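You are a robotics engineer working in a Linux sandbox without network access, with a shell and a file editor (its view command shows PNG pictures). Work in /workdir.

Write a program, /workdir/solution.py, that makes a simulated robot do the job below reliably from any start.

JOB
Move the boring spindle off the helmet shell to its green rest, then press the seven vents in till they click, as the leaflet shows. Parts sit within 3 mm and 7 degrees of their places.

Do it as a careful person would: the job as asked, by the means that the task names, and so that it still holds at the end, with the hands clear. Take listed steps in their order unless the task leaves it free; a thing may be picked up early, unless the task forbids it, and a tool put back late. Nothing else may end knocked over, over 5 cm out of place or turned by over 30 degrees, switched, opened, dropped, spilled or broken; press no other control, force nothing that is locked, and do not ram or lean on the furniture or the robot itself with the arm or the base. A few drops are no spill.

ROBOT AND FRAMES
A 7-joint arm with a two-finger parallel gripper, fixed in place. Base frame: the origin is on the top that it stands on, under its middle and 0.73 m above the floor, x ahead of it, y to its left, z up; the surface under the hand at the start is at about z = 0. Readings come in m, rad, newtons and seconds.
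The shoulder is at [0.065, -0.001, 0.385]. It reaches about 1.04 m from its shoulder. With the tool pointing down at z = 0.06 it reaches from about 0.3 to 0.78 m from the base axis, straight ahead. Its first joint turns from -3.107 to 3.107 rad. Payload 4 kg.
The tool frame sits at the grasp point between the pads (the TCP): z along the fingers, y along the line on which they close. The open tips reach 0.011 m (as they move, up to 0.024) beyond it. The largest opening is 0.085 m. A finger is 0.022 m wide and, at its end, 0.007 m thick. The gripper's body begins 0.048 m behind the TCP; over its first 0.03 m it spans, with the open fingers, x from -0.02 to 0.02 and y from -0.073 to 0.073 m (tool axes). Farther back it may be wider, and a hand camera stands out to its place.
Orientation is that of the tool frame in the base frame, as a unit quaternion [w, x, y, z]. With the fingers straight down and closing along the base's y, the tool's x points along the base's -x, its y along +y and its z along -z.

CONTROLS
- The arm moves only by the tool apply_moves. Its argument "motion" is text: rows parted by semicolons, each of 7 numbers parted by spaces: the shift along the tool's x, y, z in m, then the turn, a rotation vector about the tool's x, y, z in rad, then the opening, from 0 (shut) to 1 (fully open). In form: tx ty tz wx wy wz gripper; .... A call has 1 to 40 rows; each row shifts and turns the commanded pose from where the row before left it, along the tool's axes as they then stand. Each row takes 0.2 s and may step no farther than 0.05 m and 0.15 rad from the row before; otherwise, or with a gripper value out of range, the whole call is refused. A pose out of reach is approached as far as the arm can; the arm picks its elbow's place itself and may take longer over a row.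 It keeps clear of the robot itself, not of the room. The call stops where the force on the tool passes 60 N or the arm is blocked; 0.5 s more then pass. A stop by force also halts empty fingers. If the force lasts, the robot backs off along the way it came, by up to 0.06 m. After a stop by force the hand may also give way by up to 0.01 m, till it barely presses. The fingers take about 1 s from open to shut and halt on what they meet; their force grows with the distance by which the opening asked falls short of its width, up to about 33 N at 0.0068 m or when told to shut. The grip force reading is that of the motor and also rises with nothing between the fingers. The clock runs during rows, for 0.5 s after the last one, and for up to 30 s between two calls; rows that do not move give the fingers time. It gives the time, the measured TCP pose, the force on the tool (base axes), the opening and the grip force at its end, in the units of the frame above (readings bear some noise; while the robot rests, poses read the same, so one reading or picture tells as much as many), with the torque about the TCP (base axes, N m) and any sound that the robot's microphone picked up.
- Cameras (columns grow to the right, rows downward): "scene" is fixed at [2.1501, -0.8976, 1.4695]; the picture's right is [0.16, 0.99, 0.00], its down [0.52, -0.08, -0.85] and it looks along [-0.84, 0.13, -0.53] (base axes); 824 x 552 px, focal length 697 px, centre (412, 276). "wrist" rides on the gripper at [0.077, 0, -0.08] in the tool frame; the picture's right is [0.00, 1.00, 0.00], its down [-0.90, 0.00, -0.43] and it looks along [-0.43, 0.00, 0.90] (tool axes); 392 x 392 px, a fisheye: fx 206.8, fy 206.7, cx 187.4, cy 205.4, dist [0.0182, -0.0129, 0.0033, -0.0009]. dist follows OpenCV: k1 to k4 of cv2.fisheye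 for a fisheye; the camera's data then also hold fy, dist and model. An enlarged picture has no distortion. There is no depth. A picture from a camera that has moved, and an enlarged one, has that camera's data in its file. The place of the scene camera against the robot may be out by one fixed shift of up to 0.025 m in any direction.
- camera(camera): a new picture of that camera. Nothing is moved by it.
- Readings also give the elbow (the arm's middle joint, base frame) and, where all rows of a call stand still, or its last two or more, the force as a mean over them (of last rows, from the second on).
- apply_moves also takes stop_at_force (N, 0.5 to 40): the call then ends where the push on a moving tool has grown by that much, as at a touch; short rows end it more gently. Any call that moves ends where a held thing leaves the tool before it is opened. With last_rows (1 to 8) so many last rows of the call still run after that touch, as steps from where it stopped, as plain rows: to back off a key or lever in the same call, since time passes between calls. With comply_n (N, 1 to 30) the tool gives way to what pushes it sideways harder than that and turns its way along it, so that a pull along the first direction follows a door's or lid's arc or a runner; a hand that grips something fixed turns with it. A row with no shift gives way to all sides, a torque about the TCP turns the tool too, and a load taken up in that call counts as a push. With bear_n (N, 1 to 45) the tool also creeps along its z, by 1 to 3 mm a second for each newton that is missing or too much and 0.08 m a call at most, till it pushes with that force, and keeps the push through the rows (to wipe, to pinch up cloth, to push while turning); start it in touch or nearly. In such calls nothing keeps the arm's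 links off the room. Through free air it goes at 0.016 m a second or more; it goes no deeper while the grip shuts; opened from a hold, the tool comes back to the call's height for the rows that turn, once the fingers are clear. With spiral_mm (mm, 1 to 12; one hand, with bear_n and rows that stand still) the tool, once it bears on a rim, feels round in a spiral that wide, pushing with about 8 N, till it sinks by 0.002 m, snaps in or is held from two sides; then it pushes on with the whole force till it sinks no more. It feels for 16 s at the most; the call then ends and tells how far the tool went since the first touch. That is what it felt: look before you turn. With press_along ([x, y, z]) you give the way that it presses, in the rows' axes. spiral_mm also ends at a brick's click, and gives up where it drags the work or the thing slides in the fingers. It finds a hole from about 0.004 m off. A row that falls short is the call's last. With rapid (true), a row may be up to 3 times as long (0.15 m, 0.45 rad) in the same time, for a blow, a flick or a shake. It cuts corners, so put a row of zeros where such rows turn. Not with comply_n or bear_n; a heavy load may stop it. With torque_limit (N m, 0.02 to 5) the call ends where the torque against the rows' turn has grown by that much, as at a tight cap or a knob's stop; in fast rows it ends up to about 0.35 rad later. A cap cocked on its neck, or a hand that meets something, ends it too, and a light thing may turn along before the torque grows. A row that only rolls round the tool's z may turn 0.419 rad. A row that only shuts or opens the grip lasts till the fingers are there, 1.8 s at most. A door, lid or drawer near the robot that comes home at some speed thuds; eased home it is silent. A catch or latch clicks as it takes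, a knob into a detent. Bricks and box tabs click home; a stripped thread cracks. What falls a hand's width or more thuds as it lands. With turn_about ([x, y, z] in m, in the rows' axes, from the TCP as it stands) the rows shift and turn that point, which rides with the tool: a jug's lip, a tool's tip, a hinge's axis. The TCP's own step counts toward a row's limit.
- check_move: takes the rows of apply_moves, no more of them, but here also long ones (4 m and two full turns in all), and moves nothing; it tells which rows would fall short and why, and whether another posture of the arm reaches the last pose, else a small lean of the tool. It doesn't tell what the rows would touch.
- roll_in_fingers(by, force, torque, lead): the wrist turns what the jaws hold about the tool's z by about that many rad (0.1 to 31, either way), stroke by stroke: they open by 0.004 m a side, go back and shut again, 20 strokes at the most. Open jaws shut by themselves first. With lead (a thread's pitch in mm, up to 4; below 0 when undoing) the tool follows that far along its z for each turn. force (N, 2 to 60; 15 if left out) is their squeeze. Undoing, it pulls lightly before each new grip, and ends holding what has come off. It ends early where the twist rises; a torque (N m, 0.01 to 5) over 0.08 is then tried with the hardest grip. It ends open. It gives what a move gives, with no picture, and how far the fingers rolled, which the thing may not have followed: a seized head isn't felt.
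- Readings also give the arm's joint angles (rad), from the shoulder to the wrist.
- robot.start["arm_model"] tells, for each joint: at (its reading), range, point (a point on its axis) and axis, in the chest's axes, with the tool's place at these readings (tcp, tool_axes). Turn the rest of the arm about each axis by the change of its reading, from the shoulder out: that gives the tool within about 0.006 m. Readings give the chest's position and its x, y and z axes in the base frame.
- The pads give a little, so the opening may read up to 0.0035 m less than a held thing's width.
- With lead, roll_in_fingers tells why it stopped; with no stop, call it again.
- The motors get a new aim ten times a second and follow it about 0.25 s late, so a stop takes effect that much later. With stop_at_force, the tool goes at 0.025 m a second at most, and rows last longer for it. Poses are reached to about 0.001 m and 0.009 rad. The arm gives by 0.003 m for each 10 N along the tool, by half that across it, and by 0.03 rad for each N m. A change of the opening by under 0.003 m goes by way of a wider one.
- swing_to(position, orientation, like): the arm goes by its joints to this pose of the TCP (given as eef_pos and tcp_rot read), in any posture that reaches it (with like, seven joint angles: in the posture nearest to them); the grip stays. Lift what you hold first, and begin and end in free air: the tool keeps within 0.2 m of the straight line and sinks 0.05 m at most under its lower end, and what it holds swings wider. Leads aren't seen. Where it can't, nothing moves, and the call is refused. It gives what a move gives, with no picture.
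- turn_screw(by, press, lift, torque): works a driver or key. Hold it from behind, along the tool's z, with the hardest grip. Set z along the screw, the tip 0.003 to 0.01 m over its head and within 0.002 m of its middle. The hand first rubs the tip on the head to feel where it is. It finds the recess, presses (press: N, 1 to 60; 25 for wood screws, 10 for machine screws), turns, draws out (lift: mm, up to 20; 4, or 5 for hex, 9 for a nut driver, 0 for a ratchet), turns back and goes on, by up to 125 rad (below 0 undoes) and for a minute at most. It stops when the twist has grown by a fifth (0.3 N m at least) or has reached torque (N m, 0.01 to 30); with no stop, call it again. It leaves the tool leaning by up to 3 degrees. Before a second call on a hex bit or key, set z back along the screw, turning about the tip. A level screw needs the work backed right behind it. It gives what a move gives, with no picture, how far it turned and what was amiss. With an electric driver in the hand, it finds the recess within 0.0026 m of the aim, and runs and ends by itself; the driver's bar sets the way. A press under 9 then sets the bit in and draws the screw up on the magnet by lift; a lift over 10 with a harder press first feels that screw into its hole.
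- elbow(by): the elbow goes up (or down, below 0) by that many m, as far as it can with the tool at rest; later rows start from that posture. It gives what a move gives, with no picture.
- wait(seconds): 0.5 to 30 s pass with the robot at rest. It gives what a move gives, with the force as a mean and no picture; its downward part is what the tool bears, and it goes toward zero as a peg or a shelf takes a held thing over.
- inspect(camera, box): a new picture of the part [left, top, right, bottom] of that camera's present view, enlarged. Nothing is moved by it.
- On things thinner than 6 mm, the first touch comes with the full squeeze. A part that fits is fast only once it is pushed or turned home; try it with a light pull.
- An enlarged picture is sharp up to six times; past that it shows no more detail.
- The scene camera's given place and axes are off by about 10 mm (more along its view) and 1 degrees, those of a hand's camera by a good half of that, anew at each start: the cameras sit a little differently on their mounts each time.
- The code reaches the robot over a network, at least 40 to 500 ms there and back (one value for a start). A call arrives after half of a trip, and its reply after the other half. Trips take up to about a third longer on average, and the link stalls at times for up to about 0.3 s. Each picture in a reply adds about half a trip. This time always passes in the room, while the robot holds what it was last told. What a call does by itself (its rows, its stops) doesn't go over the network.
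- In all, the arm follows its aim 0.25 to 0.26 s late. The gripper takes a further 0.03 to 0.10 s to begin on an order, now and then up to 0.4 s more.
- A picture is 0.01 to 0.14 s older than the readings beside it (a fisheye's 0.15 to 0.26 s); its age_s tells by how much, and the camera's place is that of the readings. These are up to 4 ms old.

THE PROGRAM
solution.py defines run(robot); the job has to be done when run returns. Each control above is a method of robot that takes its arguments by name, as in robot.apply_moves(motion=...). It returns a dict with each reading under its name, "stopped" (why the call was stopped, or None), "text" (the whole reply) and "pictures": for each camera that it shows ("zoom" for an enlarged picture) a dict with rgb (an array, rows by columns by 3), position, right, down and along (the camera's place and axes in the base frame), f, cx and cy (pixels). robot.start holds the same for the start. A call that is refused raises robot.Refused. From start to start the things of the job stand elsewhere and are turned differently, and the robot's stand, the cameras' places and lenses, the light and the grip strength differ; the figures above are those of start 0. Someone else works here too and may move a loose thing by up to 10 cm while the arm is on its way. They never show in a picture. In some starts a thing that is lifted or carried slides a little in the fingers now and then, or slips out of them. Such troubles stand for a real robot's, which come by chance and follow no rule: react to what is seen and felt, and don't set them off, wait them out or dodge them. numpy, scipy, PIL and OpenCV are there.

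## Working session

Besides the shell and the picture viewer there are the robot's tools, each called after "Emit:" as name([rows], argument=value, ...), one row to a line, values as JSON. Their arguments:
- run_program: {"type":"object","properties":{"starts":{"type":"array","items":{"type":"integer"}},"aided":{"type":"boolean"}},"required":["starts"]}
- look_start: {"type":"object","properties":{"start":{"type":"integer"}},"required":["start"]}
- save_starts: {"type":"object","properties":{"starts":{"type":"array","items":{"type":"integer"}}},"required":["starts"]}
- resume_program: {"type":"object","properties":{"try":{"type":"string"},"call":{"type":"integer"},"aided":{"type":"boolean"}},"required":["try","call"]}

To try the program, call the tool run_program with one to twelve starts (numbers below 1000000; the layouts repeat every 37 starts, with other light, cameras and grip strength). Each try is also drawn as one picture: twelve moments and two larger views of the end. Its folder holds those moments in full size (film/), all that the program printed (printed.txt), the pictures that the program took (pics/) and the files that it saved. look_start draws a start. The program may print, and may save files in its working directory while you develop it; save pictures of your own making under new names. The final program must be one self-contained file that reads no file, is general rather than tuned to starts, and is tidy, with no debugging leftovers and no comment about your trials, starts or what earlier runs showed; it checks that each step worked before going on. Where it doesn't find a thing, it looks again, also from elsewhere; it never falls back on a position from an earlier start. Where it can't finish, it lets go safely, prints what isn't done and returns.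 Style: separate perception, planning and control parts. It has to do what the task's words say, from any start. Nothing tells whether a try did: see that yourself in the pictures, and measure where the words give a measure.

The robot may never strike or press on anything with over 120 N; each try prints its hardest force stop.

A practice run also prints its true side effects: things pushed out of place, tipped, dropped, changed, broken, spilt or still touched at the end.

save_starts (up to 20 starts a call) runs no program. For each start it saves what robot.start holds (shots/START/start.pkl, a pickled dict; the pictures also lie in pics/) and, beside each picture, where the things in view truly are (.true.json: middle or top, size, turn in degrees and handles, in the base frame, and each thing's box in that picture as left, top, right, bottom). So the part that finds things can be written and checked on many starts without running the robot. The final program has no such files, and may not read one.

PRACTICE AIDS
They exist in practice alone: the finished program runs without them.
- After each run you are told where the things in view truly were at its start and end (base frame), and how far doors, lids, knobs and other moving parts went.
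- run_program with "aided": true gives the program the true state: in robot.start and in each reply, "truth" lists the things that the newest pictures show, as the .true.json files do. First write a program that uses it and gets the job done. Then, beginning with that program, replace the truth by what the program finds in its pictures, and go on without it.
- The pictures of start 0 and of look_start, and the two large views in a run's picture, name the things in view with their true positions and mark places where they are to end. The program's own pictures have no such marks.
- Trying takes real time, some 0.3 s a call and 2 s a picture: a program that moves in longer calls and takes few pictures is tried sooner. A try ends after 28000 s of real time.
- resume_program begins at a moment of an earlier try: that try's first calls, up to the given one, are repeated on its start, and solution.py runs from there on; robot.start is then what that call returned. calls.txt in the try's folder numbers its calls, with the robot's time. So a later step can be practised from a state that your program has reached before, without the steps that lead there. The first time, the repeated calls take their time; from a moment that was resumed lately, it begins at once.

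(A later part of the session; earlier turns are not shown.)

Emit:
run_program(starts=[2,3,5,10,0,1,19,28,14,21,23,27], aided=true)

```text
start 2: the program crashed; ended at 43 s after 25 calls; force stops 0; side effects: none; picture: runs/015_start2/film.png
truly, at the start (base frame, m): boring spindle middle [0.363, 0.327, 0.242], turned 0.0 degrees; red vent middle [0.183, 0.146, 0.011], turned -15.0 degrees; blue vent middle [0.734, 0.216, 0.021], turned 133.0 degrees; yellow vent middle [0.068, 0.395, 0.021], turned 80.0 degrees; yellow vent middle [0.465, 0.145, 0.011], turned 169.0 degrees; blue vent middle [0.085, 0.311, 0.022], turned -93.0 degrees; red vent middle [0.721, 0.292, 0.021], turned -128.0 degrees; white vent middle [0.307, 0.142, 0.011], turned 120.0 degrees
truly, at the end (base frame, m): boring spindle middle [0.363, 0.327, 0.242], turned 0.0 degrees; red vent middle [0.183, 0.146, 0.011], turned -15.0 degrees; blue vent middle [0.734, 0.216, 0.021], turned 133.0 degrees; yellow vent middle [0.068, 0.395, 0.021], turned 80.0 degrees; yellow vent middle [0.465, 0.145, 0.011], turned 169.0 degrees; blue vent middle [0.085, 0.311, 0.022], turned -93.0 degrees; red vent middle [0.721, 0.292, 0.021], turned -128.0 degrees; white vent middle [0.307, 0.142, 0.011], turned 120.0 degrees; helmet shell jig middle [0.398, 0.328, 0.095], turned 0.0 degrees; shell vent kit board middle [0.38, 0.323, 0.011], turned 0.0 degrees
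4   ] miss [ 0.2493  0.219  -0.2   ] F [-0.6, -0.3, -0.1] w 0.0851 q [0.614, 0.757, 0.035, 0.752, -0.026, 1.637, -2.161] t 6.4 
  route 1
   like [ 0.6943  0.0202  0.      1.861   0.      1.2603 -0.6943] off 0.05532937153162787
   move [0.2965 0.1969 0.4   ] miss [ 0.0647 -0.249  -0.    ] F [-0.8, 0.5, 0.3] w 0.0851 q [0.639, 0.021, -0.051, 1.861, 0.0, 1.26, -0.686] t 14.8 
  route 1
   like [ 1.0775 -0.0867  0.      1.963   0.      1.2653  0.4933] off 0.07749126917418092
   move [0.1847 0.2319 0.4   ] miss [ 0.0152 -0.1108  0.3   ] F [1.0, 0.5, 1.3] w 0.0851 q [1.0, -0.086, -0.066, 1.962, -0.005, 1.265, 0.506] t 21.8 
  route 1
   like [0.7664 0.8009 0.     0.6685 0.     1.6722 2.3752] off 0.038
   move [0.5029 0.4264 0.4   ] miss [ 0.0853  0.1812 -0.1   ] F [-0.2, 0.0, -0.7] w 0.0851 q [0.754, 0.806, -0.038, 0.66, 0.03, 1.679, 2.361] t 31.2 
calibrated [0.3628 0.3274 0.    ] 0.07371226190655952 [-0.0039  0.0014  0.0082 -0.0014 -0.0085 -0.0028] [ 0.0001  0.001  -0.0003  0.0012  0.0002  0.0004 -0.0005 -0.0002  0.0004  0.0006 -0.0002  0.0004  0.0016 -0.0014  0.0006 -0.0005  0.0002 -0.0007] 32 0.00011043704658358371 1.0
collars [-54.4217 -31.3248 166.8932 -52.0173  29.8161 167.0821  -0.2874 -48.9846 167.0145   0.0454  52.1019 166.3708  48.6983 -28.1432 167.1009  54.0313  30.4691 167.1835] truth [([0.363, 0.327, 0.242], 0.0, 0)]
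  route 1
   like [0.9429 0.3065 0.     1.4224 0.     1.4127 1.6751] off 0.009
   move [0.3169 0.3539 0.427 ] miss [-0.0204  0.0655 -0.1   ] F [0.0, -0.4, -0.1] w 0.0851 q [0.934, 0.304, -0.009, 1.426, 0.003, 1.407, 1.676] t 40.8 
Traceback (most recent call last):
  File "solution.py", line 2008, in run
    plain_run(Spy(robot))
    ~~~~~~~~~^^^^^^^^^^^^
  File "solution.py", line 1969, in run
    job.do()
    ~~~~~~^^
  File "solution.py", line 1455, in do
    self.attempt(self.park_spindle, 10)
    ~~~~~~~~~~~~^^^^^^^^^^^^^^^^^^^^^^^
  File "solution.py", line 1469, in attempt
    if step():
       ~~~~^^
  File "solution.py", line 1598, in park_spindle
    world.spindle = self.find_spindle()
                    ~~~~~~~~~~~~~~~~~^^
  File "solution.py", line 1634, in find_spindle
    views += [view] * view.shows_cap
             ~~~~~~~^~~~~~~~~~~~~~~~
TypeError: can't multiply sequence by non-int of type 'numpy.bool'

start 3: the program crashed; ended at 54 s after 42 calls; force stops 0; side effects: none; picture: runs/015_start3/film.png
truly, at the start (base frame, m): boring spindle middle [0.264, 0.327, 0.242], turned 0.0 degrees; red vent middle [0.237, 0.126, 0.012], turned 166.0 degrees; blue vent middle [0.451, 0.092, 0.011], turned 23.0 degrees; yellow vent middle [0.24, 0.526, 0.011], turned 172.0 degrees; yellow vent middle [0.537, 0.46, 0.021], turned 92.0 degrees; blue vent middle [0.071, 0.322, 0.021], turned 107.0 degrees; red vent middle [0.559, 0.117, 0.011], turned -18.0 degrees; white vent middle [-0.024, 0.467, 0.021], turned 59.0 degrees; helmet shell jig middle [0.298, 0.328, 0.095], turned 0.0 degrees
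truly, at the end (base frame, m): boring spindle middle [0.264, 0.327, 0.242], turned 0.0 degrees; red vent middle [0.237, 0.126, 0.012], turned 166.0 degrees; blue vent middle [0.451, 0.092, 0.011], turned 23.0 degrees; yellow vent middle [0.24, 0.526, 0.011], turned 172.0 degrees; yellow vent middle [0.537, 0.46, 0.021], turned 92.0 degrees; blue vent middle [0.071, 0.322, 0.021], turned 107.0 degrees; red vent middle [0.559, 0.117, 0.011], turned -18.0 degrees; white vent middle [-0.024, 0.467, 0.021], turned 59.0 degrees; helmet shell jig middle [0.298, 0.328, 0.095], turned 0.0 degrees; shell vent kit board middle [0.28, 0.323, 0.011], turned 0.0 degrees
ve [0.1711 0.2928 0.4039] miss [-0.4676  1.1614  0.1624] F [0.1, -1.2, -0.5] w 0.085 q [0.77, 0.049, -0.45, 1.824, 0.016, 1.274, -1.272] t 30.5 
   move [0.1349 0.3193 0.4032] miss [-0.523   1.0635 -0.1638] F [0.6, -0.4, -0.4] w 0.085 q [0.876, 0.091, -0.504, 1.789, 0.047, 1.272, -1.682] t 33.1 
   move [0.0936 0.3411 0.4019] miss [ 0.7535 -0.4321 -0.6506] F [-0.6, 0.3, -0.1] w 0.085 q [0.991, 0.131, -0.534, 1.756, 0.066, 1.272, -2.084] t 35.8 
   move [0.0479 0.3573 0.4   ] miss [ 0.2166 -1.1075 -0.7   ] F [0.2, 0.2, 0.2] w 0.085 q [1.131, 0.173, -0.555, 1.721, 0.096, 1.276, -2.491] t 38.5 
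  route 1
   like [ 1.2092  0.7358  0.5     0.8566 -0.3279  1.6114 -2.8017] off 0.011756307408901323
   move [0.37   0.4976 0.4   ] miss [ 0.0482 -0.021   0.2   ] F [-0.2, -0.3, -0.8] w 0.085 q [1.204, 0.724, 0.489, 0.864, -0.319, 1.616, -2.8] t 43.8 
calibrated [0.2635 0.3269 0.    ] 0.007172038223493033 [ 0.002   0.0048 -0.0067  0.0071 -0.0011 -0.0081] [ 0.0001  0.0007  0.0003  0.001  -0.0001  0.0004 -0.0001  0.0003 -0.0001  0.0007 -0.      0.001   0.0013 -0.0007  0.0008 -0.      0.0002 -0.0002] 24 7.345695330049896e-05 1.0
collars [-54.6812 -31.4773 166.7308 -52.5149  29.4905 166.9871  -0.58   -48.9541 167.0352  -0.3864  51.6636 166.6513  48.3353 -28.4586 167.1376  53.4997  30.3064 167.4801] truth [([0.264, 0.327, 0.242], 0.0, 0)]
  route 1
   like [ 0.9318  0.0817  0.      1.7062  0.      1.3537 -2.5026] off 0.016
   move [0.2635 0.2739 0.427 ] miss [-0.118  -0.3307  0.3   ] F [0.9, 0.3, 0.2] w 0.085 q [0.937, 0.082, 0.016, 1.705, -0.005, 1.356, -2.496] t 52.5 
Traceback (most recent call last):
  File "solution.py", line 2008, in run
    plain_run(Spy(robot))
    ~~~~~~~~~^^^^^^^^^^^^
  File "solution.py", line 1969, in run
    job.do()
    ~~~~~~^^
  File "solution.py", line 1455, in do
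    self.attempt(self.park_spindle, 10)
    ~~~~~~~~~~~~^^^^^^^^^^^^^^^^^^^^^^^
  File "solution.py", line 1469, in attempt
    if step():
       ~~~~^^
  File "solution.py", line 1598, in park_spindle
    world.spindle = self.find_spindle()
                    ~~~~~~~~~~~~~~~~~^^
  File "solution.py", line 1634, in find_spindle
    views += [view] * view.shows_cap
             ~~~~~~~^~~~~~~~~~~~~~~~
TypeError: can't multiply sequence by non-int of type 'numpy.bool'

start 5: the program crashed; ended at 47 s after 31 calls; force stops 0; side effects: none; picture: runs/015_start5/film.png
truly, at the start (base frame, m): boring spindle middle [0.453, 0.01, 0.242], turned -45.0 degrees; red vent middle [0.275, -0.037, 0.021], turned -52.0 degrees; blue vent middle [0.556, -0.359, 0.011], turned 158.0 degrees; yellow vent middle [0.583, 0.158, 0.012], turned 143.0 degrees; yellow vent middle [0.622, -0.293, 0.021], turned -74.0 degrees; blue vent middle [0.153, 0.162, 0.021], turned -32.0 degrees; red vent middle [0.362, -0.124, 0.021], turned -160.0 degrees; white vent middle [0.184, 0.082, 0.022], turned -156.0 degrees
truly, at the end (base frame, m): boring spindle middle [0.453, 0.01, 0.242], turned -45.0 degrees; red vent middle [0.275, -0.037, 0.021], turned -52.0 degrees; blue vent middle [0.556, -0.359, 0.011], turned 158.0 degrees; yellow vent middle [0.583, 0.158, 0.012], turned 143.0 degrees; yellow vent middle [0.622, -0.293, 0.021], turned -74.0 degrees; blue vent middle [0.153, 0.162, 0.021], turned -32.0 degrees; red vent middle [0.362, -0.124, 0.021], turned -160.0 degrees; white vent middle [0.184, 0.082, 0.022], turned -156.0 degrees; helmet shell jig middle [0.478, -0.014, 0.095], turned -45.0 degrees; shell vent kit board middle [0.462, -0.005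, 0.011], turned -45.0 degrees
03 -0.0969 -0.    ] F [0.2, -0.2, 0.7] w 0.0851 q [-0.216, 0.607, -0.002, 1.028, 0.002, 1.504, -2.14] t 13.7 
  route 1
   like [-0.1492 -0.0963  0.      1.9713  0.      1.2666 -0.6362] off 0.06379611457259929
   move [ 0.3165 -0.0386  0.4   ] miss [-0.038   0.5631  0.4   ] F [0.3, 0.0, 0.3] w 0.0851 q [-0.213, -0.098, -0.054, 1.97, -0.007, 1.265, -0.621] t 22.2 
  route 1
   like [ 0.3125 -0.2174  0.      2.066   0.      1.293   0.4729] off 0.04846077329546783
   move [0.2612 0.065  0.4   ] miss [-0.0421 -0.3098  0.2   ] F [0.4, -0.2, -0.5] w 0.0851 q [0.264, -0.213, -0.031, 2.061, -0.007, 1.299, 0.49] t 28.4 
  route 1
   like [-0.0379  0.6378  0.      0.9755  0.      1.5283  2.394 ] off 0.042
   move [ 0.6242 -0.0214  0.4   ] miss [ 0.6183 -0.2326 -0.1   ] F [0.1, -0.2, -0.9] w 0.0851 q [-0.059, 0.644, -0.042, 0.967, 0.024, 1.536, 2.382] t 37.3 
calibrated [0.453 0.011 0.   ] -45.00830054104337 [-0.003   0.0032 -0.0041 -0.003   0.0014  0.0053] [ 0.0002  0.0003  0.0005  0.001  -0.      0.     -0.0001  0.0005 -0.0002  0.0005 -0.0002  0.0009  0.001  -0.0003  0.0007  0.0001  0.     -0.0004] 33 0.00014034917013748633 1.0
collars [-54.8275 -31.8087 166.5534 -52.6846  29.3574 166.9624  -0.5294 -49.2809 166.813   -0.4067  51.5108 166.7491  48.3522 -28.6196 167.0674  53.6537  30.1486 167.4598] truth [([0.453, 0.01, 0.242], -45.0, 0)]
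  route 1
   like [0.1539 0.1509 0.     1.6261 0.     1.3647 1.9405] off 0.072
   move [0.4265 0.0569 0.427 ] miss [-0.1019  0.4453 -0.1   ] F [0.6, 0.5, -0.3] w 0.0851 q [0.089, 0.15, -0.072, 1.627, 0.009, 1.361, 1.936] t 44.9 
Traceback (most recent call last):
  File "solution.py", line 2008, in run
    plain_run(Spy(robot))
    ~~~~~~~~~^^^^^^^^^^^^
  File "solution.py", line 1969, in run
    job.do()
    ~~~~~~^^
  File "solution.py", line 1455, in do
    self.attempt(self.park_spindle, 10)
    ~~~~~~~~~~~~^^^^^^^^^^^^^^^^^^^^^^^
  File "solution.py", line 1469, in attempt
    if step():
       ~~~~^^
  File "solution.py", line 1598, in park_spindle
    world.spindle = self.find_spindle()
                    ~~~~~~~~~~~~~~~~~^^
  File "solution.py", line 1634, in find_spindle
    views += [view] * view.shows_cap
             ~~~~~~~^~~~~~~~~~~~~~~~
TypeError: can't multiply sequence by non-int of type 'numpy.bool'

start 10: the program crashed; ended at 40 s after 25 calls; force stops 0; side effects: none; picture: runs/015_start10/film.png
truly, at the start (base frame, m): boring spindle middle [0.488, -0.026, 0.242], turned -45.0 degrees; red vent middle [0.205, 0.033, 0.021], turned -64.0 degrees; blue vent middle [0.665, -0.218, 0.022], turned -10.0 degrees; yellow vent middle [0.267, 0.18, 0.021], turned 94.0 degrees; yellow vent middle [0.738, -0.291, 0.021], turned -93.0 degrees; blue vent middle [0.636, 0.149, 0.011], turned -37.0 degrees; red vent middle [0.465, -0.295, 0.011], turned 7.0 degrees; white vent middle [0.326, -0.094, 0.021], turned 92.0 degrees
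truly, at the end (base frame, m): boring spindle middle [0.488, -0.026, 0.242], turned -45.0 degrees; red vent middle [0.205, 0.033, 0.021], turned -64.0 degrees; blue vent middle [0.665, -0.218, 0.022], turned -10.0 degrees; yellow vent middle [0.267, 0.18, 0.021], turned 94.0 degrees; yellow vent middle [0.738, -0.291, 0.021], turned -93.0 degrees; blue vent middle [0.636, 0.149, 0.011], turned -37.0 degrees; red vent middle [0.465, -0.295, 0.011], turned 7.0 degrees; white vent middle [0.326, -0.094, 0.021], turned 92.0 degrees; helmet shell jig middle [0.513, -0.049, 0.095], turned -45.0 degrees; shell vent kit board middle [0.497, -0.04, 0.011], turned -45.0 degrees
.4   ] miss [-0.3247  0.0067  0.1   ] F [-0.1, 0.7, 0.8] w 0.0853 q [-0.258, 0.583, -0.012, 1.072, 0.009, 1.489, -1.328] t 7.0 
  route 1
   like [ 0.0276  0.3754  0.5     1.4554 -0.1809  1.3566 -2.6601] off 0.015404419403531988
   move [ 0.4864 -0.138   0.4   ] miss [-0.3301  0.3703  0.4   ] F [-1.1, 1.0, 0.5] w 0.0853 q [0.026, 0.36, 0.49, 1.468, -0.168, 1.358, -2.669] t 13.5 
  route 1
   like [ 0.3321 -0.1855  0.      2.043   0.      1.2841 -0.3321] off 0.016
   move [0.2716 0.073  0.4   ] miss [0.163  0.2101 0.    ] F [0.1, 0.0, 0.0] w 0.0853 q [0.344, -0.185, 0.016, 2.044, 0.002, 1.285, -0.326] t 22.9 
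  route 1
   like [-0.1525  0.6004  0.      1.042   0.      1.4991  1.7233] off 0.019
   move [ 0.6048 -0.0838  0.4   ] miss [-0.1391 -0.237   0.1   ] F [0.2, 0.2, 0.0] w 0.0853 q [-0.164, 0.6, -0.019, 1.04, 0.012, 1.501, 1.717] t 31.2 
calibrated [ 0.4878 -0.0249  0.    ] -44.90714178392645 [-0.0028  0.0027 -0.0024 -0.0028 -0.0069  0.0101] [ 0.0001  0.0004  0.0005  0.001   0.0001  0.0003 -0.0003  0.0005 -0.0002  0.0006 -0.0003  0.0008  0.0011 -0.0006  0.0004 -0.0001 -0.0001 -0.0005] 35 0.00013713865201184184 1.0
collars [-54.9057 -31.648  166.5768 -52.6279  29.3258 166.9972  -0.4144 -49.0816 166.9485  -0.2166  51.4814 166.7679  48.2975 -28.6037 167.0976  53.7899  30.1098 167.4095] truth [([0.488, -0.026, 0.242], -45.0, 0)]
  route 1
   like [0.0655 0.2861 0.     1.4509 0.     1.4046 1.5053] off 0.023
   move [0.4878 0.0281 0.427 ] miss [-0.3162  0.6377  0.6   ] F [0.2, 0.5, 1.0] w 0.0853 q [0.047, 0.284, -0.023, 1.452, 0.009, 1.403, 1.499] t 38.0 
Traceback (most recent call last):
  File "solution.py", line 2008, in run
    plain_run(Spy(robot))
    ~~~~~~~~~^^^^^^^^^^^^
  File "solution.py", line 1969, in run
    job.do()
    ~~~~~~^^
  File "solution.py", line 1455, in do
    self.attempt(self.park_spindle, 10)
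    ~~~~~~~~~~~~^^^^^^^^^^^^^^^^^^^^^^^
  File "solution.py", line 1469, in attempt
    if step():
       ~~~~^^
  File "solution.py", line 1598, in park_spindle
    world.spindle = self.find_spindle()
                    ~~~~~~~~~~~~~~~~~^^
  File "solution.py", line 1634, in find_spindle
    views += [view] * view.shows_cap
             ~~~~~~~^~~~~~~~~~~~~~~~
TypeError: can't multiply sequence by non-int of type 'numpy.bool'

start 0: the program crashed; ended at 58 s after 41 calls; force stops 0; side effects: none; picture: runs/015_start0/film.png
truly, at the start (base frame, m): boring spindle middle [0.263, 0.327, 0.242], turned 0.0 degrees; red vent middle [0.139, 0.166, 0.021], turned 98.0 degrees; blue vent middle [0.494, 0.124, 0.011], turned -45.0 degrees; yellow vent middle [-0.024, 0.314, 0.021], turned 48.0 degrees; yellow vent middle [0.608, 0.359, 0.021], turned -16.0 degrees; blue vent middle [0.214, 0.496, 0.011], turned -14.0 degrees; red vent middle [0.585, 0.26, 0.022], turned -93.0 degrees; white vent middle [-0.051, 0.243, 0.021], turned -94.0 degrees; helmet shell jig middle [0.297, 0.328, 0.095], turned 0.0 degrees
truly, at the end (base frame, m): boring spindle middle [0.263, 0.327, 0.242], turned 0.0 degrees; red vent middle [0.139, 0.166, 0.021], turned 98.0 degrees; blue vent middle [0.494, 0.124, 0.011], turned -45.0 degrees; yellow vent middle [-0.024, 0.314, 0.021], turned 48.0 degrees; yellow vent middle [0.608, 0.359, 0.021], turned -16.0 degrees; blue vent middle [0.214, 0.496, 0.011], turned -14.0 degrees; red vent middle [0.585, 0.26, 0.022], turned -93.0 degrees; white vent middle [-0.051, 0.243, 0.021], turned -94.0 degrees; helmet shell jig middle [0.297, 0.328, 0.095], turned 0.0 degrees; shell vent kit board middle [0.28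, 0.323, 0.011], turned 0.0 degrees
3] miss [0.107  0.1454 0.2146] F [0.1, 0.0, 0.1] w 0.0851 q [0.419, 0.209, -0.757, 1.632, 0.155, 1.342, 2.704] t 32.3 
   like [ 0.4667  0.5091 -1.5     1.6875  0.5129  1.4344  2.6795] off 0.046257240099454866
   move [0.1043 0.371  0.4   ] miss [-0.1329 -0.1111  0.1   ] F [0.2, 0.3, -0.2] w 0.0851 q [0.513, 0.543, -1.463, 1.663, 0.546, 1.433, 2.67] t 35.0 
  route 1
   like [ 0.8003  0.4574 -0.7531  1.5276  0.2577  1.4023  0.7678] off 0.01761089416576722
   move [0.1644 0.3978 0.3666] miss [-0.0542 -0.1378  0.0109] F [0.6, -0.5, -0.1] w 0.0851 q [0.81, 0.475, -0.74, 1.511, 0.264, 1.398, 0.777] t 43.2 
   like [ 1.1384  0.4047  0.      1.365   0.      1.3719 -1.1384] off 0.012443009721844422
   move [0.2585 0.4302 0.4   ] miss [ 0.4721  0.3946 -0.5   ] F [0.5, 0.2, 0.8] w 0.0851 q [1.126, 0.41, -0.012, 1.36, 0.002, 1.377, -1.134] t 49.6 
calibrated [0.2627 0.3266 0.    ] -0.017087402466359695 [-0.0012  0.0022  0.0119  0.0031  0.0002 -0.0001] [-0.0001  0.0011 -0.0002  0.0008  0.0002  0.0008 -0.0003 -0.0004  0.0006  0.0009  0.0004  0.0004  0.0016 -0.0008  0.0017 -0.0002  0.0009 -0.0009] 25 0.0001372676230136427 1.0
collars [-54.5585 -31.1064 166.9122 -52.3171  29.9716 166.9018  -0.3014 -48.6389 167.2496  -0.1933  52.2745 166.2603  48.5912 -27.8376 167.2672  53.698   30.8987 167.1993] truth [([0.263, 0.327, 0.242], 0.0, 0)]
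  route 1
   like [ 0.9067  0.2533  0.      1.4956  0.      1.3927 -0.9067] off 0.028
   move [0.3157 0.3266 0.427 ] miss [-0.0547 -0.6174  0.5   ] F [1.1, -0.4, 0.0] w 0.0851 q [0.922, 0.253, 0.028, 1.494, -0.01, 1.398, -0.89] t 56.6 
Traceback (most recent call last):
  File "solution.py", line 2008, in run
    plain_run(Spy(robot))
    ~~~~~~~~~^^^^^^^^^^^^
  File "solution.py", line 1969, in run
    job.do()
    ~~~~~~^^
  File "solution.py", line 1455, in do
    self.attempt(self.park_spindle, 10)
    ~~~~~~~~~~~~^^^^^^^^^^^^^^^^^^^^^^^
  File "solution.py", line 1469, in attempt
    if step():
       ~~~~^^
  File "solution.py", line 1598, in park_spindle
    world.spindle = self.find_spindle()
                    ~~~~~~~~~~~~~~~~~^^
  File "solution.py", line 1634, in find_spindle
    views += [view] * view.shows_cap
             ~~~~~~~^~~~~~~~~~~~~~~~
TypeError: can't multiply sequence by non-int of type 'numpy.bool'

start 1: the program crashed; ended at 36 s after 25 calls; force stops 0; side effects: none; picture: runs/015_start1/film.png
truly, at the start (base frame, m): boring spindle middle [0.488, -0.026, 0.242], turned -45.0 degrees; red vent middle [0.363, -0.175, 0.011], turned -39.0 degrees; blue vent middle [0.794, -0.272, 0.021], turned -15.0 degrees; yellow vent middle [0.211, 0.143, 0.021], turned -61.0 degrees; yellow vent middle [0.442, -0.263, 0.012], turned -69.0 degrees; blue vent middle [0.258, 0.124, 0.021], turned 90.0 degrees; red vent middle [0.751, -0.245, 0.021], turned 26.0 degrees; white vent middle [0.2, 0.045, 0.021], turned -168.0 degrees
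truly, at the end (base frame, m): boring spindle middle [0.488, -0.026, 0.242], turned -45.0 degrees; red vent middle [0.363, -0.175, 0.011], turned -39.0 degrees; blue vent middle [0.794, -0.272, 0.021], turned -15.0 degrees; yellow vent middle [0.211, 0.143, 0.021], turned -61.0 degrees; yellow vent middle [0.442, -0.263, 0.012], turned -69.0 degrees; blue vent middle [0.258, 0.124, 0.021], turned 90.0 degrees; red vent middle [0.751, -0.245, 0.021], turned 26.0 degrees; white vent middle [0.2, 0.045, 0.021], turned -168.0 degrees; helmet shell jig middle [0.513, -0.049, 0.095], turned -45.0 degrees; shell vent kit board middle [0.497, -0.04, 0.011], turned -45.0 degrees
   ] F [-0.1, -0.1, 0.1] w 0.0853 q [-0.257, 0.785, 0.019, 0.7, -0.016, 1.66, -2.086] t 6.9 
  route 1
   like [-0.2665  0.033   0.      1.8478  0.      1.2608 -0.5189] off 0.03851016092022813
   move [ 0.3621 -0.0825  0.4   ] miss [ 0.1526  0.481  -0.2   ] F [-1.3, -0.4, 0.0] w 0.0853 q [-0.305, 0.035, -0.037, 1.847, 0.0, 1.26, -0.513] t 14.5 
  route 1
   like [ 0.0816 -0.1374  0.      2.0057  0.      1.2733  0.7038] off 0.03055549614025626
   move [0.3021 0.0198 0.4   ] miss [0.0479 0.1154 0.3   ] F [-0.8, 0.8, 0.5] w 0.0853 q [0.051, -0.138, -0.023, 2.005, -0.003, 1.274, 0.714] t 20.1 
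  route 1
   like [-0.0999  0.7826  0.      0.7043  0.      1.6547  2.4561] off 0.009291350085847028
   move [ 0.6669 -0.0608  0.4   ] miss [ 0.3165 -0.285  -0.2   ] F [0.4, -0.4, -0.4] w 0.0853 q [-0.105, 0.787, -0.009, 0.695, 0.005, 1.662, 2.452] t 27.3 
calibrated [ 0.4883 -0.0247  0.    ] -44.993140804902716 [ 0.0024 -0.0037  0.0066  0.0047  0.0039  0.0099] [ 0.0002  0.0008  0.0002  0.0011  0.0002  0.0002 -0.0004  0.      0.0002  0.0005 -0.0002  0.0006  0.0014 -0.0007  0.0008 -0.0002  0.0004 -0.0007] 34 0.000170772238626844 1.0
collars [-54.5631 -31.5265 166.7632 -52.3732  29.5617 167.0217  -0.3043 -49.1122 166.9277  -0.1401  51.8832 166.5107  48.6279 -28.3372 167.0562  53.8897  30.3849 167.2755] truth [([0.488, -0.026, 0.242], -45.0, 0)]
  route 1
   like [0.0527 0.2242 0.     1.534  0.     1.3834 2.0417] off 0.028
   move [0.4618 0.0212 0.427 ] miss [-0.1004  0.2212  0.4   ] F [0.0, -0.4, 0.2] w 0.0853 q [0.03, 0.222, -0.028, 1.538, 0.007, 1.377, 2.042] t 34.8 
Traceback (most recent call last):
  File "solution.py", line 2008, in run
    plain_run(Spy(robot))
    ~~~~~~~~~^^^^^^^^^^^^
  File "solution.py", line 1969, in run
    job.do()
    ~~~~~~^^
  File "solution.py", line 1455, in do
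    self.attempt(self.park_spindle, 10)
    ~~~~~~~~~~~~^^^^^^^^^^^^^^^^^^^^^^^
  File "solution.py", line 1469, in attempt
    if step():
       ~~~~^^
  File "solution.py", line 1598, in park_spindle
    world.spindle = self.find_spindle()
                    ~~~~~~~~~~~~~~~~~^^
  File "solution.py", line 1634, in find_spindle
    views += [view] * view.shows_cap
             ~~~~~~~^~~~~~~~~~~~~~~~
TypeError: can't multiply sequence by non-int of type 'numpy.bool'

start 19: the program crashed; ended at 68 s after 43 calls; force stops 0; side effects: none; picture: runs/015_start19/film.png
truly, at the start (base frame, m): boring spindle middle [0.097, 0.488, 0.242], turned 45.0 degrees; red vent middle [-0.056, 0.238, 0.021], turned 126.0 degrees; blue vent middle [0.386, 0.69, 0.021], turned 154.0 degrees; yellow vent middle [-0.128, 0.433, 0.022], turned 80.0 degrees; yellow vent middle [0.323, 0.446, 0.011], turned -155.0 degrees; blue vent middle [-0.113, 0.256, 0.021], turned 18.0 degrees; red vent middle [0.425, 0.538, 0.011], turned 118.0 degrees; white vent middle [-0.202, 0.348, 0.021], turned -64.0 degrees
truly, at the end (base frame, m): boring spindle middle [0.097, 0.488, 0.242], turned 45.0 degrees; red vent middle [-0.056, 0.238, 0.021], turned 126.0 degrees; blue vent middle [0.386, 0.69, 0.021], turned 154.0 degrees; yellow vent middle [-0.128, 0.433, 0.022], turned 80.0 degrees; yellow vent middle [0.323, 0.446, 0.011], turned -155.0 degrees; blue vent middle [-0.113, 0.256, 0.021], turned 18.0 degrees; red vent middle [0.425, 0.538, 0.011], turned 118.0 degrees; white vent middle [-0.202, 0.348, 0.021], turned -64.0 degrees; helmet shell jig middle [0.12, 0.513, 0.095], turned 45.0 degrees; shell vent kit board middle [0.111, 0.497, 0.011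], turned 45.0 degrees
6 0.1559 0.0869] F [-0.5, -0.4, 0.5] w 0.0853 q [0.935, 0.471, -0.78, 1.3, 0.271, 1.501, 2.782] t 39.3 
   like [ 0.9354  0.6914 -1.5     1.5101  0.6894  1.5725  2.6922] off 0.04400000000000004
   move [-0.0152  0.4252  0.4   ] miss [0.1307 0.0701 0.2   ] F [-0.1, -0.6, -0.8] w 0.0853 q [0.977, 0.712, -1.456, 1.48, 0.707, 1.567, 2.707] t 42.0 
  route 2
   like [ 1.2577  0.5733 -0.8004  1.1819  0.3039  1.2878  1.0458] off 0.018661003719799285
   move [-0.0531  0.5641  0.4302] miss [0.2047 0.1433 0.2902] F [-0.6, 0.5, 1.2] w 0.0853 q [1.269, 0.592, -0.794, 1.166, 0.316, 1.283, 1.049] t 50.9 
   like [ 1.6294  0.6258  0.      0.9971  0.      1.5187 -0.844 ] off 0.002444852612943249
   move [0.0272 0.5594 0.4   ] miss [-0.0556  0.0222 -0.3   ] F [0.3, 0.2, 0.1] w 0.0853 q [1.627, 0.625, -0.002, 0.998, 0.0, 1.518, -0.843] t 57.4 
calibrated [0.0955 0.4883 0.    ] 45.03702618250231 [-0.0033 -0.0004  0.0055  0.0066 -0.0002  0.0046] [ 0.0001  0.0008  0.      0.001   0.      0.0004 -0.0003  0.0001  0.0003  0.0006 -0.0001  0.0005  0.001  -0.0282  0.0012 -0.      0.0003 -0.0006] 23 9.698243566182251e-05 1.0
collars [-54.6319 -31.4055 166.7767 -52.3332  29.6838 166.9957  -0.4986 -48.9868 167.013   -0.1513  51.7983 166.5651  48.6344 -28.2352 167.0931  53.8938  30.4212 167.2621] truth [([0.097, 0.488, 0.242], 45.0, 0)]
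  route 1
   like [ 1.414   0.5149  0.      1.1022  0.      1.5245 -0.8904] off 0.006042420549934757
   move [0.1414 0.5148 0.427 ] miss [ 0.4382 -0.0833  0.6   ] F [0.0, 0.2, 0.3] w 0.0853 q [1.408, 0.511, -0.003, 1.107, 0.002, 1.52, -0.885] t 65.1 
Traceback (most recent call last):
  File "solution.py", line 2008, in run
    plain_run(Spy(robot))
    ~~~~~~~~~^^^^^^^^^^^^
  File "solution.py", line 1969, in run
    job.do()
    ~~~~~~^^
  File "solution.py", line 1455, in do
    self.attempt(self.park_spindle, 10)
    ~~~~~~~~~~~~^^^^^^^^^^^^^^^^^^^^^^^
  File "solution.py", line 1469, in attempt
    if step():
       ~~~~^^
  File "solution.py", line 1598, in park_spindle
    world.spindle = self.find_spindle()
                    ~~~~~~~~~~~~~~~~~^^
  File "solution.py", line 1634, in find_spindle
    views += [view] * view.shows_cap
             ~~~~~~~^~~~~~~~~~~~~~~~
TypeError: can't multiply sequence by non-int of type 'numpy.bool'

start 28: the program crashed; ended at 39 s after 26 calls; force stops 0; side effects: none; picture: runs/015_start28/film.png
truly, at the start (base frame, m): boring spindle middle [0.264, 0.327, 0.242], turned 0.0 degrees; red vent middle [-0.004, 0.234, 0.021], turned 159.0 degrees; blue vent middle [0.644, 0.402, 0.021], turned -75.0 degrees; yellow vent middle [0.005, 0.458, 0.021], turned 167.0 degrees; yellow vent middle [0.591, 0.245, 0.021], turned 3.0 degrees; blue vent middle [-0.013, 0.399, 0.022], turned 90.0 degrees; red vent middle [0.343, 0.142, 0.011], turned 39.0 degrees; white vent middle [-0.014, 0.312, 0.021], turned -85.0 degrees
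truly, at the end (base frame, m): boring spindle middle [0.264, 0.327, 0.242], turned 0.0 degrees; red vent middle [-0.004, 0.234, 0.021], turned 159.0 degrees; blue vent middle [0.644, 0.402, 0.021], turned -75.0 degrees; yellow vent middle [0.005, 0.458, 0.021], turned 167.0 degrees; yellow vent middle [0.591, 0.245, 0.021], turned 3.0 degrees; blue vent middle [-0.013, 0.399, 0.022], turned 90.0 degrees; red vent middle [0.343, 0.142, 0.011], turned 39.0 degrees; white vent middle [-0.014, 0.312, 0.021], turned -85.0 degrees; helmet shell jig middle [0.298, 0.328, 0.095], turned 0.0 degrees; shell vent kit board middle [0.28, 0.323, 0.011], turned 0.0 degrees
0.2115 -0.3443  0.2912] F [-0.4, 0.6, -0.6] w 0.0853 q [0.508, 0.265, -0.972, 1.442, 0.155, 1.548, 2.021] t 15.5 
   like [ 0.5345  0.5652 -1.5     1.6416  0.5667  1.4731  2.6289] off 0.05052316674017554
   move [0.1005 0.3874 0.4   ] miss [-0.1231 -0.3981 -0.4   ] F [-0.3, -0.2, 0.4] w 0.0853 q [0.585, 0.595, -1.454, 1.611, 0.592, 1.477, 2.632] t 18.0 
  route 1
   like [ 0.8335  0.4848 -0.7453  1.5002  0.2819  1.4251  0.7532] off 0.025179547031447536
   move [0.1639 0.4037 0.3632] miss [-0.3448 -0.0472  0.1239] F [0.3, -0.8, -0.2] w 0.0853 q [0.838, 0.51, -0.745, 1.48, 0.293, 1.428, 0.75] t 25.5 
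   like [ 1.1251  0.4067  0.      1.362   0.      1.3729 -1.1251] off 0.031
   move [0.2646 0.4283 0.4   ] miss [ 0.3151  0.0495 -0.1   ] F [0.3, -0.4, 0.2] w 0.0853 q [1.103, 0.41, -0.031, 1.358, 0.016, 1.375, -1.134] t 31.7 
calibrated [0.2625 0.3273 0.    ] -0.03454246299962788 [-0.001  -0.0028 -0.007   0.0024  0.0052 -0.0135] [ 0.0002  0.0005  0.0005  0.0009 -0.0001  0.     -0.      0.0003 -0.0003  0.0005  0.      0.0012  0.0011 -0.0007  0.0005  0.0002 -0.     -0.0005] 27 7.737610320396291e-05 1.0
collars [-54.7624 -31.7061 166.6166 -52.6648  29.4316 166.9447  -0.6148 -49.2876 166.8084  -0.4705  51.6392 166.6669  48.2613 -28.7227 167.0672  53.3624  30.238  167.5651] truth [([0.264, 0.327, 0.242], 0.0, 0)]
  route 1
   like [ 0.9079  0.2543  0.      1.4942  0.      1.3931 -0.9079] off 0.0059492266578803354
   move [0.3155 0.3273 0.427 ] miss [-0.0021 -0.0827  0.3   ] F [-0.1, 0.0, 0.8] w 0.0853 q [0.908, 0.251, 0.005, 1.497, -0.002, 1.391, -0.902] t 37.9 
Traceback (most recent call last):
  File "solution.py", line 2008, in run
    plain_run(Spy(robot))
    ~~~~~~~~~^^^^^^^^^^^^
  File "solution.py", line 1969, in run
    job.do()
    ~~~~~~^^
  File "solution.py", line 1455, in do
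    self.attempt(self.park_spindle, 10)
    ~~~~~~~~~~~~^^^^^^^^^^^^^^^^^^^^^^^
  File "solution.py", line 1469, in attempt
    if step():
       ~~~~^^
  File "solution.py", line 1598, in park_spindle
    world.spindle = self.find_spindle()
                    ~~~~~~~~~~~~~~~~~^^
  File "solution.py", line 1634, in find_spindle
    views += [view] * view.shows_cap
             ~~~~~~~^~~~~~~~~~~~~~~~
TypeError: can't multiply sequence by non-int of type 'numpy.bool'

start 14: the program crashed; ended at 41 s after 25 calls; force stops 0; side effects: none; picture: runs/015_start14/film.png
truly, at the start (base frame, m): boring spindle middle [0.277, 0.487, 0.242], turned -90.0 degrees; red vent middle [0.092, 0.667, 0.011], turned -130.0 degrees; blue vent middle [0.114, 0.296, 0.021], turned -37.0 degrees; yellow vent middle [0.394, 0.787, 0.021], turned 46.0 degrees; yellow vent middle [0.36, 0.121, 0.021], turned 164.0 degrees; blue vent middle [0.306, 0.68, 0.021], turned 91.0 degrees; red vent middle [0.387, 0.225, 0.021], turned -158.0 degrees; white vent middle [0.303, 0.806, 0.021], turned 82.0 degrees
truly, at the end (base frame, m): boring spindle middle [0.277, 0.487, 0.242], turned -90.0 degrees; red vent middle [0.092, 0.667, 0.011], turned -130.0 degrees; blue vent middle [0.114, 0.296, 0.021], turned -37.0 degrees; yellow vent middle [0.394, 0.787, 0.021], turned 46.0 degrees; yellow vent middle [0.36, 0.121, 0.021], turned 164.0 degrees; blue vent middle [0.306, 0.68, 0.021], turned 91.0 degrees; red vent middle [0.387, 0.225, 0.021], turned -158.0 degrees; white vent middle [0.303, 0.806, 0.021], turned 82.0 degrees; helmet shell jig middle [0.278, 0.453, 0.095], turned -90.0 degrees; shell vent kit board middle [0.273, 0.47, 0.011], turned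 -90.0 degrees
4  -0.4278 -0.5   ] F [-0.7, -0.6, 0.6] w 0.0852 q [0.817, 0.038, -0.002, 1.845, -0.002, 1.258, 1.541] t 6.5 
  route 1
   like [1.3018 0.5695 0.     1.0959 0.     1.4762 2.6252] off 0.065
   move [0.2034 0.5204 0.4   ] miss [-0.2377  0.021  -0.7   ] F [0.2, -0.4, 1.3] w 0.0852 q [1.267, 0.576, -0.065, 1.089, 0.035, 1.484, 2.601] t 12.7 
  route 1
   like [ 1.3366  0.8168  0.      0.6371  0.      1.6877 -0.5512] off 0.008217507699703863
   move [0.2036 0.602  0.4   ] miss [-0.216  -0.2184 -0.1   ] F [0.6, 0.1, 0.2] w 0.0852 q [1.333, 0.819, 0.002, 0.635, -0.005, 1.689, -0.543] t 25.1 
  route 1
   like [ 1.0591  0.5721  0.      1.0914  0.      1.4781 -1.8445] off 0.009
   move [0.3248 0.4715 0.4   ] miss [ 0.1159 -0.1004 -0.3   ] F [-0.6, -0.1, 0.7] w 0.0852 q [1.061, 0.571, 0.009, 1.096, -0.005, 1.473, -1.836] t 31.9 
calibrated [0.2768 0.4882 0.    ] -89.95694932551153 [-0.0031  0.0031 -0.0017  0.0046  0.0004  0.005 ] [ 0.0002  0.0006  0.0002  0.001  -0.0001  0.0002 -0.0004  0.0002  0.0001  0.0006 -0.0002  0.0007  0.0011 -0.0007  0.0004  0.0001  0.     -0.0003] 38 0.00017886268670548784 1.0
collars [-54.7094 -31.6018 166.6754 -52.4678  29.5688 166.9794  -0.6335 -49.1024 166.9343  -0.1209  51.7549 166.5929  48.4722 -28.3346 167.1257  53.8229  30.3265 167.325 ] truth [([0.277, 0.487, 0.242], -90.0, 0)]
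  route 1
   like [ 1.0535  0.5418  0.      1.0571  0.      1.5427 -1.5771] off 0.004468721582635116
   move [0.3227 0.4617 0.427 ] miss [-0.1018 -0.1751  0.1   ] F [-0.1, -0.4, -0.2] w 0.0852 q [1.049, 0.539, -0.003, 1.059, 0.002, 1.539, -1.578] t 39.3 
Traceback (most recent call last):
  File "solution.py", line 2008, in run
    plain_run(Spy(robot))
    ~~~~~~~~~^^^^^^^^^^^^
  File "solution.py", line 1969, in run
    job.do()
    ~~~~~~^^
  File "solution.py", line 1455, in do
    self.attempt(self.park_spindle, 10)
    ~~~~~~~~~~~~^^^^^^^^^^^^^^^^^^^^^^^
  File "solution.py", line 1469, in attempt
    if step():
       ~~~~^^
  File "solution.py", line 1598, in park_spindle
    world.spindle = self.find_spindle()
                    ~~~~~~~~~~~~~~~~~^^
  File "solution.py", line 1634, in find_spindle
    views += [view] * view.shows_cap
             ~~~~~~~^~~~~~~~~~~~~~~~
TypeError: can't multiply sequence by non-int of type 'numpy.bool'

start 21: the program crashed; ended at 38 s after 24 calls; force stops 0; side effects: none; picture: runs/015_start21/film.png
truly, at the start (base frame, m): boring spindle middle [0.413, 0.327, 0.242], turned 0.0 degrees; red vent middle [0.428, 0.166, 0.021], turned -4.0 degrees; blue vent middle [0.497, 0.172, 0.021], turned 174.0 degrees; yellow vent middle [0.285, 0.165, 0.021], turned 9.0 degrees; yellow vent middle [0.638, 0.17, 0.021], turned -112.0 degrees; blue vent middle [0.152, 0.237, 0.021], turned -14.0 degrees; red vent middle [0.75, 0.352, 0.021], turned 173.0 degrees; white vent middle [0.358, 0.104, 0.011], turned -8.0 degrees
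truly, at the end (base frame, m): boring spindle middle [0.413, 0.327, 0.242], turned 0.0 degrees; red vent middle [0.428, 0.166, 0.021], turned -4.0 degrees; blue vent middle [0.497, 0.172, 0.021], turned 174.0 degrees; yellow vent middle [0.285, 0.165, 0.021], turned 9.0 degrees; yellow vent middle [0.638, 0.17, 0.021], turned -112.0 degrees; blue vent middle [0.152, 0.237, 0.021], turned -14.0 degrees; red vent middle [0.75, 0.352, 0.021], turned 173.0 degrees; white vent middle [0.358, 0.104, 0.011], turned -8.0 degrees; helmet shell jig middle [0.448, 0.328, 0.095], turned 0.0 degrees; shell vent kit board middle [0.43, 0.323, 0.011], turned 0.0 degrees
964 0.4   ] miss [-0.0958 -0.4199 -0.8   ] F [-0.1, 0.9, -0.5] w 0.0853 q [0.316, 0.822, -0.014, 0.63, 0.012, 1.691, 1.642] t 7.3 
  route 1
   like [ 0.4959  0.1192  0.      1.7523  0.      1.27   -0.1032] off 0.031
   move [0.3681 0.1667 0.4   ] miss [-0.5531  0.2379  0.1   ] F [0.2, -0.2, -0.5] w 0.0853 q [0.522, 0.115, 0.031, 1.756, -0.003, 1.267, -0.094] t 14.5 
  route 1
   like [ 1.1124  0.2921  0.      1.5305  0.      1.3191 -2.6832] off 0.024
   move [0.2483 0.3816 0.4   ] miss [-0.1226  0.0865 -0.3   ] F [-0.9, -0.1, -0.3] w 0.0853 q [1.126, 0.291, 0.024, 1.531, -0.007, 1.319, -2.667] t 24.1 
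  route 1
   like [ 0.9113  0.7778  0.      0.7137  0.      1.6501 -1.6967] off 0.007
   move [0.4329 0.481  0.4   ] miss [ 0.087  -0.2665  0.2   ] F [0.2, 0.0, -0.8] w 0.0853 q [0.909, 0.775, -0.005, 0.717, 0.007, 1.646, -1.698] t 29.2 
calibrated [0.4126 0.3276 0.    ] 0.022399253175002045 [-0.0029 -0.005  -0.002  -0.0011 -0.003  -0.0012] [ 0.0001  0.0003  0.0002  0.0007 -0.0005  0.0001 -0.      0.0001 -0.0002  0.0009  0.0001  0.001   0.0013 -0.0006  0.0005  0.0007  0.0003 -0.0002] 31 6.610712956347552e-05 1.0
collars [-54.9245 -31.655  166.5665 -52.6856  29.7611 166.8207  -0.9984 -49.2429 166.8388  -0.4582  51.8477 166.5335  48.1073 -28.4268 167.2503  53.4034  30.3994 167.4946] truth [([0.413, 0.327, 0.242], 0.0, 0)]
  route 1
   like [ 0.647   0.4582  0.      1.1944  0.      1.489  -1.1706] off 0.017
   move [0.4585 0.3011 0.427 ] miss [ 0.0465 -0.055   0.    ] F [0.5, -0.3, -0.9] w 0.0853 q [0.634, 0.457, -0.017, 1.197, 0.007, 1.485, -1.175] t 36.2 
Traceback (most recent call last):
  File "solution.py", line 2008, in run
    plain_run(Spy(robot))
    ~~~~~~~~~^^^^^^^^^^^^
  File "solution.py", line 1969, in run
    job.do()
    ~~~~~~^^
  File "solution.py", line 1455, in do
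    self.attempt(self.park_spindle, 10)
    ~~~~~~~~~~~~^^^^^^^^^^^^^^^^^^^^^^^
  File "solution.py", line 1469, in attempt
    if step():
       ~~~~^^
  File "solution.py", line 1598, in park_spindle
    world.spindle = self.find_spindle()
                    ~~~~~~~~~~~~~~~~~^^
  File "solution.py", line 1634, in find_spindle
    views += [view] * view.shows_cap
             ~~~~~~~^~~~~~~~~~~~~~~~
TypeError: can't multiply sequence by non-int of type 'numpy.bool'

start 23: the program crashed; ended at 42 s after 28 calls; force stops 0; side effects: none; picture: runs/015_start23/film.png
truly, at the start (base frame, m): boring spindle middle [0.417, 0.045, 0.242], turned -45.0 degrees; red vent middle [0.207, -0.059, 0.011], turned -117.0 degrees; blue vent middle [0.298, -0.114, 0.012], turned 106.0 degrees; yellow vent middle [0.616, 0.089, 0.011], turned -73.0 degrees; yellow vent middle [0.651, -0.206, 0.021], turned 45.0 degrees; blue vent middle [0.544, 0.217, 0.011], turned 144.0 degrees; red vent middle [0.687, -0.184, 0.021], turned -6.0 degrees; white vent middle [0.255, 0.302, 0.021], turned 177.0 degrees; helmet shell jig middle [0.442, 0.022, 0.095], turned -45.0 degrees
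truly, at the end (base frame, m): boring spindle middle [0.417, 0.045, 0.242], turned -45.0 degrees; red vent middle [0.207, -0.059, 0.011], turned -117.0 degrees; blue vent middle [0.298, -0.114, 0.012], turned 106.0 degrees; yellow vent middle [0.616, 0.089, 0.011], turned -73.0 degrees; yellow vent middle [0.651, -0.206, 0.021], turned 45.0 degrees; blue vent middle [0.544, 0.217, 0.011], turned 144.0 degrees; red vent middle [0.687, -0.184, 0.021], turned -6.0 degrees; white vent middle [0.255, 0.302, 0.021], turned 177.0 degrees; helmet shell jig middle [0.442, 0.022, 0.095], turned -45.0 degrees; shell vent kit board middle [0.426, 0.03, 0.011], turned -45.0 degrees
 0.2   ] F [0.3, 0.6, -0.3] w 0.0852 q [-0.159, 0.527, -0.005, 1.168, 0.002, 1.445, -2.204] t 9.0 
  route 1
   like [-0.0016 -0.1643  0.      2.0269  0.      1.2789 -0.7838] off 0.007
   move [ 0.2922 -0.0004  0.4   ] miss [ 0.0994 -0.2186 -0.1   ] F [-0.5, -0.4, -0.3] w 0.0852 q [-0.003, -0.166, 0.007, 2.028, -0.002, 1.278, -0.777] t 16.5 
  route 1
   like [ 0.5283 -0.2353  0.      2.0783  0.      1.2986  0.2571] off 0.05529838716364732
   move [0.2367 0.1031 0.4   ] miss [0.3689 0.3538 0.2   ] F [0.2, 0.2, -0.4] w 0.0852 q [0.473, -0.234, -0.038, 2.077, -0.007, 1.299, 0.274] t 22.5 
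  route 1
   like [0.0314 0.5701 0.     1.0949 0.     1.4766 2.3248] off 0.007248415528787966
   move [0.5997 0.017  0.4   ] miss [-0.1413 -0.1766 -0.5   ] F [-0.3, 0.4, -0.9] w 0.0852 q [0.033, 0.569, 0.007, 1.096, -0.005, 1.475, 2.332] t 32.1 
calibrated [0.4176 0.0453 0.    ] -44.971388964722394 [ 0.0025 -0.0057  0.0003  0.0069 -0.      0.002 ] [ 0.      0.0006  0.0002  0.0008 -0.0004  0.0003 -0.0003  0.      0.0002  0.0007 -0.0001  0.0007  0.0014 -0.0007  0.0009  0.0003  0.0004 -0.0003] 32 0.00010899061999799375 1.0
collars [-54.7551 -31.4924 166.6945 -52.6023  29.6831 166.8829  -0.8501 -49.0919 166.9415  -0.1564  51.8779 166.5142  48.4645 -28.2241 167.1723  53.7575  30.3836 167.3368] truth [([0.417, 0.045, 0.242], -45.0, 0)]
  route 1
   like [0.2688 0.0868 0.     1.7005 0.     1.3543 1.8256] off 0.04583756912638157
   move [0.3911 0.0912 0.427 ] miss [-0.4189  0.2744  0.4   ] F [0.3, -0.6, -0.4] w 0.0852 q [0.223, 0.084, -0.045, 1.703, 0.003, 1.351, 1.824] t 39.7 
Traceback (most recent call last):
  File "solution.py", line 2008, in run
    plain_run(Spy(robot))
    ~~~~~~~~~^^^^^^^^^^^^
  File "solution.py", line 1969, in run
    job.do()
    ~~~~~~^^
  File "solution.py", line 1455, in do
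    self.attempt(self.park_spindle, 10)
    ~~~~~~~~~~~~^^^^^^^^^^^^^^^^^^^^^^^
  File "solution.py", line 1469, in attempt
    if step():
       ~~~~^^
  File "solution.py", line 1598, in park_spindle
    world.spindle = self.find_spindle()
                    ~~~~~~~~~~~~~~~~~^^
  File "solution.py", line 1634, in find_spindle
    views += [view] * view.shows_cap
             ~~~~~~~^~~~~~~~~~~~~~~~
TypeError: can't multiply sequence by non-int of type 'numpy.bool'

start 27: the program ran to its end; ended at 46 s after 49 calls; force stops 0; side effects: none; picture: runs/015_start27/film.png
truly, at the start (base frame, m): boring spindle middle [0.453, 0.01, 0.242], turned -45.0 degrees; red vent middle [0.195, 0.133, 0.021], turned 84.0 degrees; blue vent middle [0.425, -0.295, 0.011], turned 58.0 degrees; yellow vent middle [0.152, 0.17, 0.021], turned 43.0 degrees; yellow vent middle [0.533, -0.353, 0.012], turned 107.0 degrees; blue vent middle [0.33, 0.165, 0.022], turned 22.0 degrees; red vent middle [0.739, -0.081, 0.021], turned 21.0 degrees; white vent middle [0.266, 0.263, 0.021], turned 142.0 degrees; helmet shell jig middle [0.478, -0.014, 0.095], turned -45.0 degrees
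truly, at the end (base frame, m): boring spindle middle [0.453, 0.01, 0.242], turned -45.0 degrees; red vent middle [0.195, 0.133, 0.021], turned 84.0 degrees; blue vent middle [0.425, -0.295, 0.011], turned 58.0 degrees; yellow vent middle [0.152, 0.17, 0.021], turned 43.0 degrees; yellow vent middle [0.533, -0.353, 0.012], turned 107.0 degrees; blue vent middle [0.33, 0.165, 0.022], turned 22.0 degrees; red vent middle [0.739, -0.081, 0.021], turned 21.0 degrees; white vent middle [0.266, 0.263, 0.021], turned 142.0 degrees
iss [ 0.1585  0.4194 -0.4   ] F [0.1, -0.4, 0.1] w 0.0851 q [-0.225, 0.592, -0.014, 0.805, 0.01, 1.749, 2.571] t 21.5 
SETBACK the jig with the spindle and the rest was not found
  route 1
   like [-0.2421  0.4442  0.      1.0478  0.      1.6496  2.5983] off 0.026
   move [ 0.5397 -0.1185  0.48  ] miss [-0.2475  0.2929  0.4   ] F [-0.6, -0.1, 1.1] w 0.0851 q [-0.258, 0.445, -0.026, 1.045, 0.012, 1.653, 2.592] t 24.4 
  route 1
   like [-0.142   0.4163  0.      1.0913  0.      1.634   2.4982] off 0.047
   move [ 0.539  -0.0685  0.48  ] miss [ 0.326  -0.0011 -0.5   ] F [-0.1, -0.1, 0.8] w 0.0851 q [-0.169, 0.421, -0.047, 1.087, 0.023, 1.637, 2.485] t 26.9 
  route 1
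   like [-0.1864  0.3327  0.      1.2158  0.      1.593   2.5426] off 0.002843656659027971
   move [ 0.5038 -0.0837  0.48  ] miss [0.0506 0.1887 0.4   ] F [-1.0, 0.9, 0.0] w 0.0851 q [-0.188, 0.333, 0.0, 1.213, 0.0, 1.595, 2.545] t 29.5 
  route 1
   like [-0.2707  0.3184  0.      1.2363  0.      1.5869  2.6269] off 0.016
   move [ 0.4898 -0.1193  0.48  ] miss [-0.5535 -0.3336  0.1   ] F [0.0, -0.9, -0.1] w 0.0851 q [-0.265, 0.319, 0.016, 1.236, -0.005, 1.59, 2.634] t 31.9 
  route 1
   like [-0.334   0.3823  0.      1.143   0.      1.6163  2.6902] off 0.028
   move [ 0.5049 -0.1544  0.48  ] miss [-0.2433 -1.009   0.3   ] F [-1.3, -0.1, -0.5] w 0.0851 q [-0.321, 0.386, 0.028, 1.138, -0.01, 1.621, 2.702] t 34.4 
  route 1
   like [-0.3372  0.4861  0.      0.9806  0.      1.6749  2.6934] off 0.028
   move [ 0.5405 -0.1685  0.48  ] miss [ 0.079   0.2869 -0.    ] F [0.7, 0.6, -0.9] w 0.0851 q [-0.325, 0.489, 0.028, 0.976, -0.012, 1.681, 2.704] t 37.0 
  route 1
   like [-0.289   0.572   0.      0.8361  0.      1.7334  2.6452] off 0.023
   move [ 0.5756 -0.1533  0.48  ] miss [ 0.2545  0.3971 -0.1   ] F [0.4, -0.7, 1.0] w 0.0851 q [-0.279, 0.576, 0.023, 0.831, -0.01, 1.74, 2.653] t 39.6 
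  route 1
   like [-0.2187  0.5871  0.      0.8099  0.      1.7446  2.5749] off 0.014
   move [ 0.5897 -0.1177  0.48  ] miss [-0.1415  0.2194 -0.8   ] F [0.3, 0.6, 0.1] w 0.0851 q [-0.215, 0.59, 0.014, 0.808, -0.005, 1.749, 2.58] t 42.1 
SETBACK the jig with the spindle and the rest was not found
Stopped, as the jig with the spindle and the rest was not found. Not done: spindle to its rest, white vent, yellow vent, yellow vent, blue vent, blue vent, red vent, red vent.
   move [ 0.5897 -0.1177  0.54  ] miss [0.8585 0.5194 0.1   ] F [0.0, 0.3, -0.1] w 0.0851 q [-0.216, 0.665, 0.012, 0.468, -0.007, 2.011, 2.578] t 46.4
```

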